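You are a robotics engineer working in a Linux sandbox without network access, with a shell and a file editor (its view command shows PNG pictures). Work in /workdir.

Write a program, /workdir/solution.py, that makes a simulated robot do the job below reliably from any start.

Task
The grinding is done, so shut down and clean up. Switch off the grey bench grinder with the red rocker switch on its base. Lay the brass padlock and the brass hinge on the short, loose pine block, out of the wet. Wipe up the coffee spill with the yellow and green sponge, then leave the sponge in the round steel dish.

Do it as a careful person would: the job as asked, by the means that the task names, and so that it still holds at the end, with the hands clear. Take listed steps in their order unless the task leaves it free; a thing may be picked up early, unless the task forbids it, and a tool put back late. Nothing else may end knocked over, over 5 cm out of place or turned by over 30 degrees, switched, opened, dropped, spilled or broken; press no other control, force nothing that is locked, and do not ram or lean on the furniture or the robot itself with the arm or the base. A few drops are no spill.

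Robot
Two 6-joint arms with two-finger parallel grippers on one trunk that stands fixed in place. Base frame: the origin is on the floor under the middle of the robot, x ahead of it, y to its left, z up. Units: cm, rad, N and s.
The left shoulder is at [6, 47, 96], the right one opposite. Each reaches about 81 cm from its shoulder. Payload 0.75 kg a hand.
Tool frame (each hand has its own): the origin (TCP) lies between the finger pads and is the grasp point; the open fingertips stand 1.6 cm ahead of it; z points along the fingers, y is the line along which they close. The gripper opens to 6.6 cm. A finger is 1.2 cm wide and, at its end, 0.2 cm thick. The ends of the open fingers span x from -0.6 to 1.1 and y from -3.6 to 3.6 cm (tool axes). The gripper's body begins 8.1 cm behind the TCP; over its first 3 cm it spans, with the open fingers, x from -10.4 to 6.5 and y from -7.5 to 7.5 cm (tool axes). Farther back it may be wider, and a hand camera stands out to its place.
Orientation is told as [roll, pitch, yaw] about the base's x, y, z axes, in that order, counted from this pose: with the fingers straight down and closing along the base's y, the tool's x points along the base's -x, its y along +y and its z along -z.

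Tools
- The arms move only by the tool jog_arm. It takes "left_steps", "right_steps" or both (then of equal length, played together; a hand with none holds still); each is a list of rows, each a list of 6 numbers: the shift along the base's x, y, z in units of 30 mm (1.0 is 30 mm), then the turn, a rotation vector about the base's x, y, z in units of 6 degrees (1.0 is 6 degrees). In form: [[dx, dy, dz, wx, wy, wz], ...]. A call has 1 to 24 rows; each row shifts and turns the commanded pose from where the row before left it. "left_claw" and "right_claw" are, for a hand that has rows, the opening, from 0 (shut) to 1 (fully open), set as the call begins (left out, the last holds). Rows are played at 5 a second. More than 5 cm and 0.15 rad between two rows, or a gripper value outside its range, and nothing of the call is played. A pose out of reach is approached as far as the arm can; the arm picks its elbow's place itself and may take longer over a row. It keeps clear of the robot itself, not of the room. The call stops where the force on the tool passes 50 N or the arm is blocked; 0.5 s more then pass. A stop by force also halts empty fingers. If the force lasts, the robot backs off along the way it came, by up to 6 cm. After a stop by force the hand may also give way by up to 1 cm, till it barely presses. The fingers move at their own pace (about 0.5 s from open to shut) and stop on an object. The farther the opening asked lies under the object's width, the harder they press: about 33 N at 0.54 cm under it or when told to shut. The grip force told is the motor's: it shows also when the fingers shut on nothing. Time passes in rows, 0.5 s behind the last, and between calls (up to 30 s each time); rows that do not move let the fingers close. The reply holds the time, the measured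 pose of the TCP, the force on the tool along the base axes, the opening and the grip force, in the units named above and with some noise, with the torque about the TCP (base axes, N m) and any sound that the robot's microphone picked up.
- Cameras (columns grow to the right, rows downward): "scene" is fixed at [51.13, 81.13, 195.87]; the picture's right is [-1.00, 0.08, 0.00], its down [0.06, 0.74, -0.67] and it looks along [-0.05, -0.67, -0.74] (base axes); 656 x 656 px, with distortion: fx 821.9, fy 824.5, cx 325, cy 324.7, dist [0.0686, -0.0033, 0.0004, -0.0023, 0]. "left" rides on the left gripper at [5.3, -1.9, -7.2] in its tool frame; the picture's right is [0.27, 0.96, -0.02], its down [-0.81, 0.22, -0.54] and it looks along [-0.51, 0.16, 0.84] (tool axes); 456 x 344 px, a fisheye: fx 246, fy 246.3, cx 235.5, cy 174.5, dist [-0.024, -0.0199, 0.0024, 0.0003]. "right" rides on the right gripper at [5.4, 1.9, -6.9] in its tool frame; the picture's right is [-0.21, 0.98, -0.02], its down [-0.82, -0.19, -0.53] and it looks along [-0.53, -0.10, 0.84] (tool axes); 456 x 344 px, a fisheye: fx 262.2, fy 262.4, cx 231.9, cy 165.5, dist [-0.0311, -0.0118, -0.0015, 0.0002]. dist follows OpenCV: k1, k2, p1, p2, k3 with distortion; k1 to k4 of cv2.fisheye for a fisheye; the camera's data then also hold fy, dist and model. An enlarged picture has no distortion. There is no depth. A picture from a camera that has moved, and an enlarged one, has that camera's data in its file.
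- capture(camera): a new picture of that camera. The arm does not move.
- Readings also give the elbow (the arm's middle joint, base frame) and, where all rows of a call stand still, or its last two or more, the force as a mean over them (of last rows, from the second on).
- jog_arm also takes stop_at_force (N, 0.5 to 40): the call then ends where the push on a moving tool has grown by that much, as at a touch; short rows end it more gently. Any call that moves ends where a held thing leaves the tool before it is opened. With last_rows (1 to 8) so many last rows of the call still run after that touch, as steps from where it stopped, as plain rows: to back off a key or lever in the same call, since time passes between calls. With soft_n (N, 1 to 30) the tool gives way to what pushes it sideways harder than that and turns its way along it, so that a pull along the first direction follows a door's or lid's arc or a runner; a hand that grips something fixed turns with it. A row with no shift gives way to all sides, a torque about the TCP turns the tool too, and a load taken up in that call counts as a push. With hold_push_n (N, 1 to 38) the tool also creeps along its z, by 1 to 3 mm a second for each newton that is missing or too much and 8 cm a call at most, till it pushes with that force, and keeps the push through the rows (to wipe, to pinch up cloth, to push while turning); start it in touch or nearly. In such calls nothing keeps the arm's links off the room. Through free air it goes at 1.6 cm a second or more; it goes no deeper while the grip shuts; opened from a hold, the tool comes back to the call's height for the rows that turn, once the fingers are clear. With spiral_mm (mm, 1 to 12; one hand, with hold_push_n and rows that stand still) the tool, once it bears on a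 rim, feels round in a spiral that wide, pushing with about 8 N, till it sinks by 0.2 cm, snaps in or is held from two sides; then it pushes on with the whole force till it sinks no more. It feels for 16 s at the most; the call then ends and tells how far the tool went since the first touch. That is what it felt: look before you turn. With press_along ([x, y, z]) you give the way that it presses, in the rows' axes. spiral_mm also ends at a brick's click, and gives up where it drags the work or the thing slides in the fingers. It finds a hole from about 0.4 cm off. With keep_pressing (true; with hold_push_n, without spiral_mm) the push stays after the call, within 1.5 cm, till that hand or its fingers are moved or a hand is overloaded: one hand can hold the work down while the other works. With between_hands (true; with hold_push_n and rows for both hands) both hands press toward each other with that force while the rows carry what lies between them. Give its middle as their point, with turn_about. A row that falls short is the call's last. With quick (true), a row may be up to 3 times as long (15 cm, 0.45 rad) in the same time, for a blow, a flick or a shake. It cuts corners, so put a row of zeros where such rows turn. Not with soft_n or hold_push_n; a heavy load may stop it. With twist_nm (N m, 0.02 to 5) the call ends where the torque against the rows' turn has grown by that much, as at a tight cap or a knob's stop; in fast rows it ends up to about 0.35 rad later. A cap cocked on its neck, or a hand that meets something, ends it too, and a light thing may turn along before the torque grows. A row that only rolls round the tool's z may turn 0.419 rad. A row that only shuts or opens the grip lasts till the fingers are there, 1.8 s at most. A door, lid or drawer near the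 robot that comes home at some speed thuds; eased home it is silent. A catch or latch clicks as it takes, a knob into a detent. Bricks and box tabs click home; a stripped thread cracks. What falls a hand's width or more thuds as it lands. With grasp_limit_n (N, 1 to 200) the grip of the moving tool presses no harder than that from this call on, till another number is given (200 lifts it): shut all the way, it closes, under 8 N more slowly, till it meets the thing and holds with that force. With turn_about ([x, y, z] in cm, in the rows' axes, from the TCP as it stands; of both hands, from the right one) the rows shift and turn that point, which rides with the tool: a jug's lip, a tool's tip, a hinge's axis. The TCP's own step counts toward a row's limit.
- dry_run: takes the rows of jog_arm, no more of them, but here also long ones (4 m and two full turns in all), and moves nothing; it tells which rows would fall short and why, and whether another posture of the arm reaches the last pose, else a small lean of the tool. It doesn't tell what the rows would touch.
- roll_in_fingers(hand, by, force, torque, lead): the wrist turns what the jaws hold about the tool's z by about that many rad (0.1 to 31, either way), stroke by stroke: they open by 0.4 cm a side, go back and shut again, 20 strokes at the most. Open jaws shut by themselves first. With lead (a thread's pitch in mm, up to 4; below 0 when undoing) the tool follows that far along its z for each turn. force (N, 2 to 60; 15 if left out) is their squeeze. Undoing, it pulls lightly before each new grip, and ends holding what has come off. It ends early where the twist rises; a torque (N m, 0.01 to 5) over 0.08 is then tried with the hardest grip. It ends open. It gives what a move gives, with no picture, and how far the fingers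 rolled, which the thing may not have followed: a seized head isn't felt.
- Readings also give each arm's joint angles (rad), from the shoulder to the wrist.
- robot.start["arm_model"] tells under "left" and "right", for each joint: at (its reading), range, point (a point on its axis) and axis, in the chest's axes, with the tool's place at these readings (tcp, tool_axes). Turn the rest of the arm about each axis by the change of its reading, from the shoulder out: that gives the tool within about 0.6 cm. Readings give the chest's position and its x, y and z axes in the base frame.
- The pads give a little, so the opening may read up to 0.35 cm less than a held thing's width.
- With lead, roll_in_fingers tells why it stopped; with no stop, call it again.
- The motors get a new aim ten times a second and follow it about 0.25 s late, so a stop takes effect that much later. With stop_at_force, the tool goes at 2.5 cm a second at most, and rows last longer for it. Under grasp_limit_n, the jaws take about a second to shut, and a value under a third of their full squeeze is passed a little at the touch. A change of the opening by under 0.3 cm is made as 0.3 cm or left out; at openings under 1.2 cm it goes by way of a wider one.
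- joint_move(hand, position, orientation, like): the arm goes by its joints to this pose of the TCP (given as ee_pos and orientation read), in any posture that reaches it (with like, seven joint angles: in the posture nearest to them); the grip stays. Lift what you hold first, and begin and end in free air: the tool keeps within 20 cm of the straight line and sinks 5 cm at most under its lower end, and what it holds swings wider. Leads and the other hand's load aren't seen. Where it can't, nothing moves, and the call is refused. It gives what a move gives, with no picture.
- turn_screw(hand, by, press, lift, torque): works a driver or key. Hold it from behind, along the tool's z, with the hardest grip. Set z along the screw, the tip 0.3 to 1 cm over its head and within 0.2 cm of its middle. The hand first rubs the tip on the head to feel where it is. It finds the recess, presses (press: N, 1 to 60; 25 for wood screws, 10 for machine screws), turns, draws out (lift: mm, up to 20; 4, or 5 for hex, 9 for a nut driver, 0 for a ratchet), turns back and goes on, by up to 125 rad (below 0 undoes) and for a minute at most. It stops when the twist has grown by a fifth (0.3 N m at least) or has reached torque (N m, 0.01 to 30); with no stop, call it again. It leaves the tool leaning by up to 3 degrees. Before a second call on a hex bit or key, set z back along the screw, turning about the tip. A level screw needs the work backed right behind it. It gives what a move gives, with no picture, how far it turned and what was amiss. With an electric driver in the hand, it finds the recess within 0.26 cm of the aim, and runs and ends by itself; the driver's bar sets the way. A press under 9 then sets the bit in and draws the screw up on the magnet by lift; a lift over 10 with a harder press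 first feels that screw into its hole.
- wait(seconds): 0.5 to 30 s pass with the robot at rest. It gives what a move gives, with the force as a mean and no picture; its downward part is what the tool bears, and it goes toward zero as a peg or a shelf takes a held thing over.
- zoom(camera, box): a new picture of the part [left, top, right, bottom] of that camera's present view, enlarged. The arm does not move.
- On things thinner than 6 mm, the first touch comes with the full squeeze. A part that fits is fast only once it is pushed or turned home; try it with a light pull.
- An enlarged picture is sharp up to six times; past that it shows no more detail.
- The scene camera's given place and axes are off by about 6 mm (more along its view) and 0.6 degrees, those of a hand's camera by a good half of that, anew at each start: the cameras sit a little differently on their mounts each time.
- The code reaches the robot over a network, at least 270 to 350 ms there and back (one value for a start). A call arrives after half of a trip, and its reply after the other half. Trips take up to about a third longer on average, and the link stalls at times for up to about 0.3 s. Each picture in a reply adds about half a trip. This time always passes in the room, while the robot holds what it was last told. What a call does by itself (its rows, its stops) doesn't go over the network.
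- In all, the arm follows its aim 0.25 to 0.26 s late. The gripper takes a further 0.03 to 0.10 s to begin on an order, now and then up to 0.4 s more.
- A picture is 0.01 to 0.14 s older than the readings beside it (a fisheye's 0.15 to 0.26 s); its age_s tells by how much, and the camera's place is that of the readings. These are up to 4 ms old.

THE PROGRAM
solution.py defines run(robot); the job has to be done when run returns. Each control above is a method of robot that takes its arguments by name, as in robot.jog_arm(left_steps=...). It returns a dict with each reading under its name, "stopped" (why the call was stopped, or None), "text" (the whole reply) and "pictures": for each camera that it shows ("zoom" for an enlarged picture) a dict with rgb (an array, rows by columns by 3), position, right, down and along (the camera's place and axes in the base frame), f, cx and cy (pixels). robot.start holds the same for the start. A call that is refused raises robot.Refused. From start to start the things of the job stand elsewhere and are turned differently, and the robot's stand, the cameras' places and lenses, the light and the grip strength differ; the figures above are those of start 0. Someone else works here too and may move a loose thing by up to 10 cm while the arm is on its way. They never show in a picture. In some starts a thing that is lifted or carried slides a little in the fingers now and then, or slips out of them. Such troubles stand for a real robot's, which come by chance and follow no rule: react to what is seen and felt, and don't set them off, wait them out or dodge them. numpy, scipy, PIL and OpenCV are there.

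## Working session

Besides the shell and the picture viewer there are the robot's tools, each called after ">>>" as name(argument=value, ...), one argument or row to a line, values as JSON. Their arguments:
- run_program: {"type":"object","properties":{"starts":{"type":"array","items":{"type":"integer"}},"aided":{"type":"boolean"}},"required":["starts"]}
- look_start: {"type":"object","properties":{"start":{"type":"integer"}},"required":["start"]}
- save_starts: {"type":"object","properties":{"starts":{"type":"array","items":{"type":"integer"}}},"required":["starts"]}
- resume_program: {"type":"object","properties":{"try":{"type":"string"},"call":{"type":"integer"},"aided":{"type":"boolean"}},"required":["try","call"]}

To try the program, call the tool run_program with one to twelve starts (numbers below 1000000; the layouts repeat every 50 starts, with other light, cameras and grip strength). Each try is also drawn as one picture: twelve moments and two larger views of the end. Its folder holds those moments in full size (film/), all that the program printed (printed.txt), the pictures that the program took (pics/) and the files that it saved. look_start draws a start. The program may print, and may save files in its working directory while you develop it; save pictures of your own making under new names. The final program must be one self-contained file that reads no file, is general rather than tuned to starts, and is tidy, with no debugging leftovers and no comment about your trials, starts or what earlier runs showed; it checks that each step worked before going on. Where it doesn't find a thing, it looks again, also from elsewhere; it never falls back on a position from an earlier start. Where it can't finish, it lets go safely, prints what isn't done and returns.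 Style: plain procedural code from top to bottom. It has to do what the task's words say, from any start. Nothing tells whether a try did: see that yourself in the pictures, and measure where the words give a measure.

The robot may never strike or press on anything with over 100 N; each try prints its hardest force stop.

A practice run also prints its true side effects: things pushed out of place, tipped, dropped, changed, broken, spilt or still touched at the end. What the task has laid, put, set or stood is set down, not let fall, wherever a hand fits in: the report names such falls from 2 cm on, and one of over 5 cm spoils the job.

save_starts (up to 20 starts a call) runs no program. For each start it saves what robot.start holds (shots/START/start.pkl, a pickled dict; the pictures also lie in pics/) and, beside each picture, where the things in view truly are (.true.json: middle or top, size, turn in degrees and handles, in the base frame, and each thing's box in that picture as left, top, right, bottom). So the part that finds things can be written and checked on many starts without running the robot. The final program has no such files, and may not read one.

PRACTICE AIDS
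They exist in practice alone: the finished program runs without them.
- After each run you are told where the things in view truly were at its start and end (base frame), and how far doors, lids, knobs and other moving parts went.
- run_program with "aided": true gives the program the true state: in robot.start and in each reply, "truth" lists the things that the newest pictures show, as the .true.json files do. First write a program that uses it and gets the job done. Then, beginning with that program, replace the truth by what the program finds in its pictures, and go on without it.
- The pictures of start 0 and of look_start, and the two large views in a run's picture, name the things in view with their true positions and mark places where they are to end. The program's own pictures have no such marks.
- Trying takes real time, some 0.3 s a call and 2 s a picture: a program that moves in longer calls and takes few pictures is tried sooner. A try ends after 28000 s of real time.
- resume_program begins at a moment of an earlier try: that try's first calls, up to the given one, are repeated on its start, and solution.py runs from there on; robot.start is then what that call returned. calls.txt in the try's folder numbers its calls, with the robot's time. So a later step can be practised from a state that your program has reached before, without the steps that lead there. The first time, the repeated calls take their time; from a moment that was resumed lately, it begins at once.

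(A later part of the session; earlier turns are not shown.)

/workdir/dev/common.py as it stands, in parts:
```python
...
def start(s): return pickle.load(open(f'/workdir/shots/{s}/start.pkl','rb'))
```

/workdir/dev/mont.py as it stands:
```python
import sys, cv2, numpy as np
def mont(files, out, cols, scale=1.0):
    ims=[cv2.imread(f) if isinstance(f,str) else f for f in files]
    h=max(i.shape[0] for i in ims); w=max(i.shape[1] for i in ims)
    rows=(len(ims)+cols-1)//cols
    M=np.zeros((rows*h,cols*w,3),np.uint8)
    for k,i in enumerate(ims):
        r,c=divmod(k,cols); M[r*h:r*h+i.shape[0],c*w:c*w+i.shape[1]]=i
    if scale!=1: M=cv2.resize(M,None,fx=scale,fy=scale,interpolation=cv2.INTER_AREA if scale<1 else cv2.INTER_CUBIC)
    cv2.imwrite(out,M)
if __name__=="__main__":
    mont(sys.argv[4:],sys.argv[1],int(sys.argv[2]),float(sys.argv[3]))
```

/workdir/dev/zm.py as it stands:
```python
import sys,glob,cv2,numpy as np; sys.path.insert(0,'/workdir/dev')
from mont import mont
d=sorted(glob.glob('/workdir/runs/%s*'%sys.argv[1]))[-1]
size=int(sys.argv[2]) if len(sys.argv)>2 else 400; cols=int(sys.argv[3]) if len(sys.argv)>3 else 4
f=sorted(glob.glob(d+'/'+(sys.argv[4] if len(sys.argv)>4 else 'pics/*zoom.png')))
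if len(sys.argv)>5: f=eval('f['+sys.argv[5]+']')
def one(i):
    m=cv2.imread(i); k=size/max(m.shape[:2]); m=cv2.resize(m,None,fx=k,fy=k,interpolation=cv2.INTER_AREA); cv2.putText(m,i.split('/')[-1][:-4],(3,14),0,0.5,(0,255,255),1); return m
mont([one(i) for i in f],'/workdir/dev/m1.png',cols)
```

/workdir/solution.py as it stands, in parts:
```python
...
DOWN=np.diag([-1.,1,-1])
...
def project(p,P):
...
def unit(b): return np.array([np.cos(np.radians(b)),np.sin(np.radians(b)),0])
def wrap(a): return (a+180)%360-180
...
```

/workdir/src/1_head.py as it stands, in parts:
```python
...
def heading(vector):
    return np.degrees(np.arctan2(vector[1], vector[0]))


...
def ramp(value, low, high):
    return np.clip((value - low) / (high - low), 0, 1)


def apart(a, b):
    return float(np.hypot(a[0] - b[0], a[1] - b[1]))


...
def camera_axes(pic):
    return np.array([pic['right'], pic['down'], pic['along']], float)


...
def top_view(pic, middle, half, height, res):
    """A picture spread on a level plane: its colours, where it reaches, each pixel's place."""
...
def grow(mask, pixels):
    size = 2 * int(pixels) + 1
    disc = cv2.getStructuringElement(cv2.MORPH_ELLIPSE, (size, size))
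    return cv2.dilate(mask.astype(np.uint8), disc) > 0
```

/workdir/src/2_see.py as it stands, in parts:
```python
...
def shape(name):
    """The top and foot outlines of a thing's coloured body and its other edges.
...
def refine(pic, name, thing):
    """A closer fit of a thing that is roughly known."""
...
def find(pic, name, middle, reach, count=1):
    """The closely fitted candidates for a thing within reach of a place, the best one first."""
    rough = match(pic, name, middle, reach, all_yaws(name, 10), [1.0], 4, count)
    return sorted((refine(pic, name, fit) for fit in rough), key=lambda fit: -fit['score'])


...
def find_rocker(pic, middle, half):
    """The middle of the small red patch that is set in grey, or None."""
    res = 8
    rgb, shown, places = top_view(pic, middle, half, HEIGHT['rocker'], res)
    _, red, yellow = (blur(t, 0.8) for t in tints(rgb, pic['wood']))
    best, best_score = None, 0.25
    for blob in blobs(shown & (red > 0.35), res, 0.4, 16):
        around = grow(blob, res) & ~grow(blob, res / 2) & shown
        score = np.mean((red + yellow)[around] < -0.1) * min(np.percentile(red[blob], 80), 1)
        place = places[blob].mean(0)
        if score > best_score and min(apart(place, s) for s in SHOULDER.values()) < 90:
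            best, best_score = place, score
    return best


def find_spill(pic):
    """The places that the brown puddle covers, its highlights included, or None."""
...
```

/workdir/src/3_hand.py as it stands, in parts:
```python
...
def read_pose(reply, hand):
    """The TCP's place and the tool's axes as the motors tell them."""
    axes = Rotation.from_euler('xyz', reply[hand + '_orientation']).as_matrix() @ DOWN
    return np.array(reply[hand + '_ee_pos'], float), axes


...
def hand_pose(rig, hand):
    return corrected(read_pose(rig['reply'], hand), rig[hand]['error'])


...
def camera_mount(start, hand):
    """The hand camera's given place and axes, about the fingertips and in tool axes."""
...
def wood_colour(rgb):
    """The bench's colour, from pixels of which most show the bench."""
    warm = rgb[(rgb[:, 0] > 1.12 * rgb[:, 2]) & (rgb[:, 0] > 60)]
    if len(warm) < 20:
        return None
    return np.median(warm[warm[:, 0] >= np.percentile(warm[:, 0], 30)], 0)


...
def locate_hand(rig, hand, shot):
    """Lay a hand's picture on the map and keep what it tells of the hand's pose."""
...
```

View /workdir/dev/m1.png

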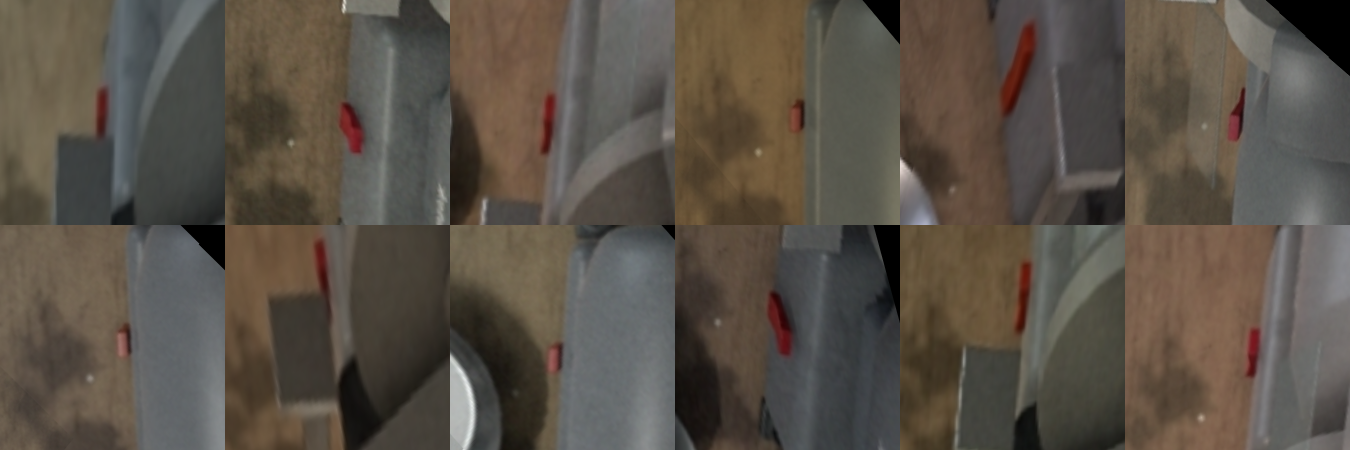

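```bash
cd /workdir && python3 - <<'E'
p='src/2_see.py'; s=open(p).read()
s=s.replace("shown & (red > 0.35), res, 0.4, 16","shown & (red > 0.28), res, 0.3, 16")
s=s.replace("score = np.mean((red + yellow)[around] < -0.1) * min(np.percentile(red[blob], 80), 1)","grey = np.mean((red + yellow)[around] < -0.1)\n        score = ramp(grey, 0, 0.4) * min(np.percentile((red - yellow)[blob], 80), 1)")
open(p,'w').write(s)
E
cat > src/4_arm.py <<'E'
# ---------------------------------------------------------------- moving the arms

WRIST = 20.0  # from the wrist's middle to the TCP
FULL_STRETCH = 59.3  # the farthest that the wrist works from the shoulder
TRAVEL = 11.0  # the fingertips' height over the bench between two places


def tool_axes(yaw, lean=0.0, side=0.0):
    """Fingers down and closing across yaw, then their tips leant toward yaw and to its left."""
    return Rotation.from_euler('ZXY', [yaw, side, -lean], degrees=True).as_matrix() @ DOWN


def bearing(hand, place):
    return heading(place - SHOULDER[hand])


def uncorrected(rig, hand, tip, axes):
    """What the motors have to read for the hand to be at this pose on the map."""
    error = rig[hand]['error']
    axes = Rotation.from_rotvec(-error[:3]).as_matrix() @ axes
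    return tip - error[3:] - axes @ TIP, axes


def stretch(rig, hand, tip, axes):
    place, axes = uncorrected(rig, hand, tip, axes)
    return np.linalg.norm(place - WRIST * axes[:, 2] - SHOULDER[hand])


def about_shoulder(hand, place, axes):
    """A pose as radius, bearing, height, yaw against the bearing, lean and side lean."""
    yaw, side, pitch = Rotation.from_matrix(axes @ DOWN).as_euler('ZXY', degrees=True)
    way = bearing(hand, place)
    return np.array([apart(place, SHOULDER[hand]), way, place[2], wrap(yaw - way), -pitch, side])


def rows_between(hand, first, last, step):
    """Rows that swing the hand round its shoulder from one read pose to another."""
    first, last = about_shoulder(hand, *first), about_shoulder(hand, *last)
    for count in range(2, 300):
        way = np.linspace(first, last, count)
        places = [SHOULDER[hand] * [1, 1, 0] + w[0] * unit(w[1]) + w[2] * UP for w in way]
        axes = Rotation.from_matrix([tool_axes(w[1] + w[3], w[4], w[5]) for w in way])
        shifts, turns = np.diff(places, axis=0), (axes[1:] * axes[:-1].inv()).as_rotvec()
        if max(np.linalg.norm(shifts, axis=1)) <= step and max(np.linalg.norm(turns, axis=1)) <= 0.12:
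            break
    return np.c_[shifts / 3, np.degrees(turns) / 6].tolist()


def jog(rig, hand, rows, claw=None, **options):
    """Play rows with one hand; tells whether they ran to their end."""
    if claw is not None:
        options[hand + '_claw'] = claw
    for first in range(0, len(rows), 24):
        rig['reply'] = rig['robot'].jog_arm(**{hand + '_steps': rows[first:first + 24]}, **options)
        rig['clicks'] += 'click' in rig['reply']['text']
        if rig['reply']['stopped']:
            return False
    return True


def set_claw(rig, hand, claw, **options):
    jog(rig, hand, [[0.0] * 6] * 3, claw, **options)


def finger_gap(rig, hand):
    return rig['reply'][hand + '_finger_gap']


def move(rig, hand, tip, axes=None, step=3.5, claw=None):
    """One move of the fingertips toward a place on the map; the soft arm ends a little off it."""
    axes = hand_pose(rig, hand)[1] if axes is None else axes
    rows = rows_between(hand, read_pose(rig['reply'], hand), uncorrected(rig, hand, tip, axes), step)
    return jog(rig, hand, rows + [[0.0] * 6], claw)


def settle(rig, hand, tip, axes, tolerance=0.15, step=3.5):
    """Move, then make up for what the arm falls short; tells whether it came near the place."""
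    for _ in range(5):
        if not move(rig, hand, tip, axes, step):
            return False
        miss = np.linalg.norm((hand_pose(rig, hand)[0] - tip) * [1, 1, 0.5])
        if miss < tolerance:
            break
    return miss < 1.0


def rise(rig, hand, height=TRAVEL):
    """Lift the hand, and draw it in as far as its reach requires."""
    tip, axes = hand_pose(rig, hand)
    if tip[2] < BENCH + height - 1:
        goal = at(tip, height)
        while stretch(rig, hand, goal, axes) > FULL_STRETCH:
            goal -= 0.3 * unit(bearing(hand, tip))
        move(rig, hand, goal, step=2)


def park(rig, hand):
    """Put the hand beside the trunk, where it hides nothing from the scene camera."""
    place = np.array([9.0, np.sign(SHOULDER[hand][1]) * 21, 108.5])
    if apart(hand_pose(rig, hand)[0], place) > 5:
        rise(rig, hand)
        move(rig, hand, place, tool_axes(bearing(hand, place)))


def look(rig, hand):
    """A new picture of the hand's camera, laid on the map."""
    return locate_hand(rig, hand, rig['robot'].capture(camera=hand)['pictures'][hand])


def pinhole(pic):
    return np.array([[pic['f'], 0, pic['cx']], [0, pic['f'], pic['cy']], [0, 0, 1]]) @ camera_axes(pic)


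def survey(rig):
    """Park both hands and join four enlarged quarters of the scene picture into a new map."""
    for hand in SHOULDER:
        park(rig, hand)
    scene = rig['robot'].start['pictures']['scene']
    rows, columns = scene['rgb'].shape[:2]
    chart = {key: np.array(scene[key]) for key in ('position', 'right', 'down', 'along')}
    chart.update(f=2 * scene['f'], cx=2 * scene['cx'], cy=2 * scene['cy'],
                 rgb=np.zeros((2 * rows, 2 * columns, 3), np.uint8),
                 usable=np.zeros((2 * rows, 2 * columns), np.uint8))
    for left, top in ((0, 0), (0.48, 0), (0, 0.48), (0.48, 0.48)):
        box = np.array([left, top, left + 0.52, top + 0.52]) * [columns, rows, columns, rows]
        tile = rig['robot'].zoom(camera='scene', box=box.astype(int).tolist())['pictures']['zoom']
        layers = np.dstack([tile['rgb'], np.full(tile['rgb'].shape[:2], 255, np.uint8)])
        layers = cv2.warpPerspective(layers, pinhole(chart) @ np.linalg.inv(pinhole(tile)),
                                     (2 * columns, 2 * rows), flags=cv2.INTER_CUBIC)
        whole = ~grow(layers[..., 3] < 255, 2)
        chart['rgb'][whole], chart['usable'][whole] = layers[whole, :3], 1
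    rgb, shown, _ = top_view(chart, (50, 20), (22, 70), 0, 2)
    chart['wood'] = wood_colour(rgb[shown])
    rig['map'] = chart


def new_rig(robot):
    rig = {'robot': robot, 'reply': robot.start, 'clicks': 0, 'things': {}}
    for hand in SHOULDER:
        mount = camera_mount(robot.start, hand)
        rig[hand] = {'mount': mount, 'seat': mount['position'], 'open views': [],
                     'error': np.zeros(6)}
    return rig


E
cat > dev/hook.py <<'E'

# ---- dev hooks
import pickle, time
np.set_printoptions(precision=2,suppress=True,linewidth=170)
_STD=('time_s','left_','right_','chest','right joints','left joints')
_log=open('log.txt','w'); _n=[0]
def LOG(*a): print(*a,file=_log,flush=True)
def SHOW(rig,hand,tag='',out=print):
    r=rig['reply']; tip,axes=hand_pose(rig,hand); v=about_shoulder(hand,tip,axes)
    out(tag,'t%.0f'%r['time_s'],hand[0],tip-[0,0,BENCH],'r%.1f ylS'%v[0],np.r_[wrap(v[1]+v[3]),v[4:]].round(1),'W%.1f'%stretch(rig,hand,tip,axes),'F',np.round(r[hand+'_contact_force']),'gap',r[hand+'_finger_gap'],r[hand+'_finger_force'],[l[:200] for l in r['text'].split('\n') if not l.startswith(_STD)] or '')
_jog=jog
def jog(rig,hand,rows,claw=None,**o):
    import sys
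    ok=_jog(rig,hand,rows,claw,**o); f=sys._getframe(1)
    while f.f_code.co_name in('move','settle','set_claw'): f=f.f_back
    SHOW(rig,hand,'  %s[%d]'%(f.f_code.co_name,len(rows)),LOG)
    if not ok: SHOW(rig,hand,'STOP in %s'%f.f_code.co_name)
    return ok
def SZ(rig,P,rad=14):
    sc=rig['robot'].start['pictures']['scene']; u=project(dict(sc,model=None),P); r=rad*sc['f']/np.linalg.norm(np.array(P)-sc['position']); u=np.clip(u,r,656-r)
    z=rig['robot'].zoom(camera='scene',box=[int(u[0]-r),int(u[1]-r),int(u[0]+r),int(u[1]+r)]); _n[0]+=1
    cv2.imwrite('d%03d_z.png'%_n[0],z['pictures']['zoom']['rgb'][...,::-1]); return z
_look=look
def look(rig,hand):
    pic=_look(rig,hand); _n[0]+=1; e=rig[hand]['error']
    SHOW(rig,hand,'LOOK %d %s err %s %s'%(_n[0],pic['located'],np.degrees(e[:3]).round(1),e[3:]),LOG)
    cv2.imwrite('d%03d_%s.png'%(_n[0],hand[0]),pic['rgb'][...,::-1]); pickle.dump(pic,open('d%03d.pkl'%_n[0],'wb')); return pic
_survey=survey
def survey(rig):
    _survey(rig); _n[0]+=1; LOG('SURVEY',_n[0]); pickle.dump(rig['map'],open('map%03d.pkl'%_n[0],'wb'))
E
cat > dev/x1.py <<'E'
def run(robot):
    rig=new_rig(robot); survey(rig); m=rig['map']; h='right'
    sp=find(m,'sponge',MAP_MIDDLE,MAP_HALF,3)[0]; wet=find_spill(m); dish=find(m,'dish',MAP_MIDDLE,MAP_HALF,3)[0]
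    b=bearing(h,sp['place']); yaw=b+wrap(sp['yaw']-b,180); L=20; A=tool_axes(yaw,L)
    def S(tag):
        z=SZ(rig,hand_pose(rig,h)[0],10); t=[t for t in z['truth'] if t['name']=='sponge']; SHOW(rig,h,tag); print('     ',t and (t[0]['centre'],t[0]['top_z']))
    move(rig,h,at(sp['place']-4*unit(yaw),11),A,claw=1); look(rig,h)
    settle(rig,h,at(sp['place']-1*unit(yaw),5.5),A); pic=look(rig,h); sp=refine(pic,'sponge',sp); print(sp)
    settle(rig,h,at(sp['place'],4.2),A,0.08); pic=look(rig,h); settle(rig,h,at(sp['place'],3.8),A,0.08); S('above')
    for z in(3.0,2.2,1.5,1.0):
        move(rig,h,at(sp['place'],z),A); SHOW(rig,h,'down')
    look(rig,h); S('down')
    set_claw(rig,h,0.55); S('grip')
    rise(rig,h,8); look(rig,h); S('up')
    c=wet.mean(0); b=bearing(h,c); A=tool_axes(b,L); u=unit(b); v=unit(b+90)
    settle(rig,h,at(c-6*v,4),A); look(rig,h)
    for z in(3,2,1.5,1.0,0.6):
        move(rig,h,at(c-6*v,z),A); SHOW(rig,h,'down')
    S('pressed')
    move(rig,h,at(c,.6),A,step=1.5); S('mid'); look(rig,h)
    move(rig,h,at(c+6*v,.6),A,step=1.5); S('end')
    rise(rig,h); move(rig,h,at(c-15*u,14),A); SZ(rig,c,10)
E
cat > dev/mk.sh <<'E'
#!/bin/bash
# mk.sh [extra files]: solution.py = sources + dev hooks + extras; "mk.sh final" = sources only
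cd /workdir
if [ "$1" = final ]; then cat src/[0-9]_*.py > solution.py; else cat src/[0-9]_*.py dev/hook.py "$@" > solution.py; fi
python3 -m py_compile solution.py && rm -rf __pycache__ && wc -l solution.py
E
chmod +x dev/mk.sh; dev/mk.sh dev/x1.py
```

```text
617 solution.py
```

>>> run_program(
  starts=[3],
  aided=true,
)

```text
start 3: the program ran to its end; ended at 62 s after 48 calls; force stops 0; side effects: sponge is still touched; picture: runs/012_start3/film.png
truly, at the start (base frame, cm): bench grinder switch middle [76.7, -33.1, 88.5], turned to 7.0 degrees (shut -7.0, open 7.0); padlock middle [49.2, 13.5, 86.5], turned -155.0 degrees; pine block middle [33.9, 1.0, 87.9], turned 144.0 degrees; hinge middle [36.1, 19.1, 86.1], turned -37.0 degrees; sponge middle [47.4, -35.2, 87.3]; steel parts dish middle [58.5, -19.5, 87.9], turned -44.0 degrees; sanding block middle [56.0, 5.0, 87.2], turned 4.0 degrees; bench battery charger middle [60.9, 15.8, 88.2], turned -85.0 degrees; thick screw middle [47.3, 31.6, 86.0], turned -104.0 degrees; bench charger plug middle [60.6, -7.7, 86.4], turned -84.0 degrees; thick screw middle [54.1, 26.6, 86.0], turned -58.0 degrees
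truly, at the end (base frame, cm): bench grinder switch middle [76.7, -33.1, 88.5], turned to 7.0 degrees (shut -7.0, open 7.0); padlock middle [49.2, 13.5, 86.5], turned -155.0 degrees; pine block middle [33.9, 1.0, 87.9], turned 144.0 degrees; hinge middle [36.1, 19.1, 86.1], turned -37.0 degrees; sponge middle [29.2, -27.0, 101.4]; steel parts dish middle [58.5, -19.5, 87.9], turned -44.0 degrees; bench charger plug middle [60.6, -7.7, 86.4], turned -84.0 degrees
truly, parts that move: bench grinder switch turns from -7 (shut) to 7 (open) degrees: 7 at the start, 7 to 7 on the way, 7 at the end; bench grinder wheels turns from 0 (shut) to 180 (open) degrees: 369924 at the start, 369924 to 989744 on the way, 989744 at the end
{'place': array([ 46.56, -33.94,  86.  ]), 'yaw': np.float64(-4.0), 'size': np.float64(0.98), 'score': 1.5811687707901}
above t29 r [ 46.53 -33.97   3.74] r42.6 ylS [-4.  20.   0.1] W38.1 F [4. 2. 7.] gap 6.6 0.1 
      ([47.4, -35.2, 87.3], 88.9)
down t30 r [ 46.58 -33.93   3.05] r42.6 ylS [-4.1 19.9  0.1] W37.9 F [3. 0. 7.] gap 6.6 0.0 
down t32 r [ 46.52 -33.96   2.22] r42.6 ylS [-3.9 19.9  0.1] W37.6 F [4. 2. 7.] gap 6.6 0.1 
down t33 r [ 46.59 -33.94   1.4 ] r42.6 ylS [-3.9 19.9  0.1] W37.4 F [4. 1. 8.] gap 6.6 0.1 
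down t34 r [ 46.54 -33.93   1.13] r42.6 ylS [-3.9 20.   0.1] W37.2 F [3. 1. 7.] gap 6.6 0.0 
down t34 r [ 46.51 -33.91   1.14] r42.6 ylS [-3.5 20.   0.3] W37.2 F [3. 1. 7.] gap 6.6 0.0 
      ([47.4, -35.2, 87.3], 88.9)
grip t37 r [ 46.65 -33.98   1.15] r42.7 ylS [-3.7 20.4  0.1] W37.2 F [3. 1. 7.] gap 3.86 7.6 
      ([47.4, -35.2, 87.3], 88.9)
up t39 r [ 46.18 -34.27   6.03] r42.2 ylS [-4.4 18.2 -1.1] W39.4 F [ -2.  -1. -11.] gap 3.83 6.8 
      ([47.0, -35.6, 92.0], 94.0)
down t46 r [ 42.67 -20.13   2.99] r45.5 ylS [44.1 20.1 -0.4] W39.7 F [-13.  -8.  -2.] gap 3.83 7.0 
down t47 r [ 42.94 -20.02   2.27] r45.7 ylS [43.7 20.1  0.3] W39.7 F [-5. -3.  4.] gap 3.83 7.1 
down t48 r [ 43.11 -20.1    1.74] r45.8 ylS [43.3 20.6 -0.1] W39.5 F [5. 2. 6.] gap 3.83 7.1 
down t50 r [ 42.92 -20.17   1.21] r45.6 ylS [43.8 20.5 -0.2] W39.1 F [3. 2. 7.] gap 3.83 7.4 
down t51 r [ 42.94 -20.14   0.88] r45.7 ylS [43.8 20.5 -0.1] W39.1 F [ 4.  3. 12.] gap 3.86 7.4 
pressed t51 r [ 42.94 -20.14   0.88] r45.7 ylS [43.8 20.5 -0.1] W39.1 F [ 4.  3. 12.] gap 3.86 7.4 
      ([43.6, -21.1, 87.3], 88.9)
mid t54 r [ 39.61 -16.47   0.52] r45.4 ylS [43.  20.2 -0.6] W38.6 F [17.  2. 12.] gap 3.86 9.9 
      ([40.5, -17.7, 87.3], 89.0)
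end t57 r [ 34.42 -11.46   0.6 ] r45.5 ylS [43.9 20.1  0.3] W38.5 F [ 4. -8. 10.] gap 3.86 10.0 
      ([35.4, -12.6, 87.3], 89.0)
```

```bash
cd /workdir && python3 dev/zm.py 012 380 5 'd*.png' && grep LOOK runs/012*/log.txt | cut -c1-100
```

```text
LOOK 2 True err [-4.8  0.4  5.4] [-0.18  0.95  0.1 ] t15 r [ 42.39 -32.92  11.59] r39.0 ylS [ 1.9 20
LOOK 3 True err [-4.5  0.5  6.2] [-0.35  1.11  0.12] t18 r [ 45.61 -33.52   5.45] r41.8 ylS [-3.4 20
LOOK 4 True err [-4.8  0.7  6. ] [-0.4   1.21  0.13] t24 r [ 46.57 -33.79   4.27] r42.7 ylS [-3.8 19
LOOK 6 True err [-4.6  0.7  6.4] [-0.43  1.23  0.14] t34 r [ 46.51 -33.91   1.14] r42.6 ylS [-3.5 20
LOOK 9 True err [-4.5  0.7  5.9] [-0.35  1.15  0.09] t39 r [ 46.18 -34.27   6.03] r42.2 ylS [-4.4 18
LOOK 11 True err [-4.2 -0.9  6.4] [-0.51  1.15 -0.16] t44 r [ 42.7  -20.07   3.86] r45.5 ylS [44.5 2
LOOK 14 True err [-4.2 -1.1  6.5] [-0.41  1.   -0.03] t54 r [ 39.72 -16.62   0.64] r45.4 ylS [43.1 2
```

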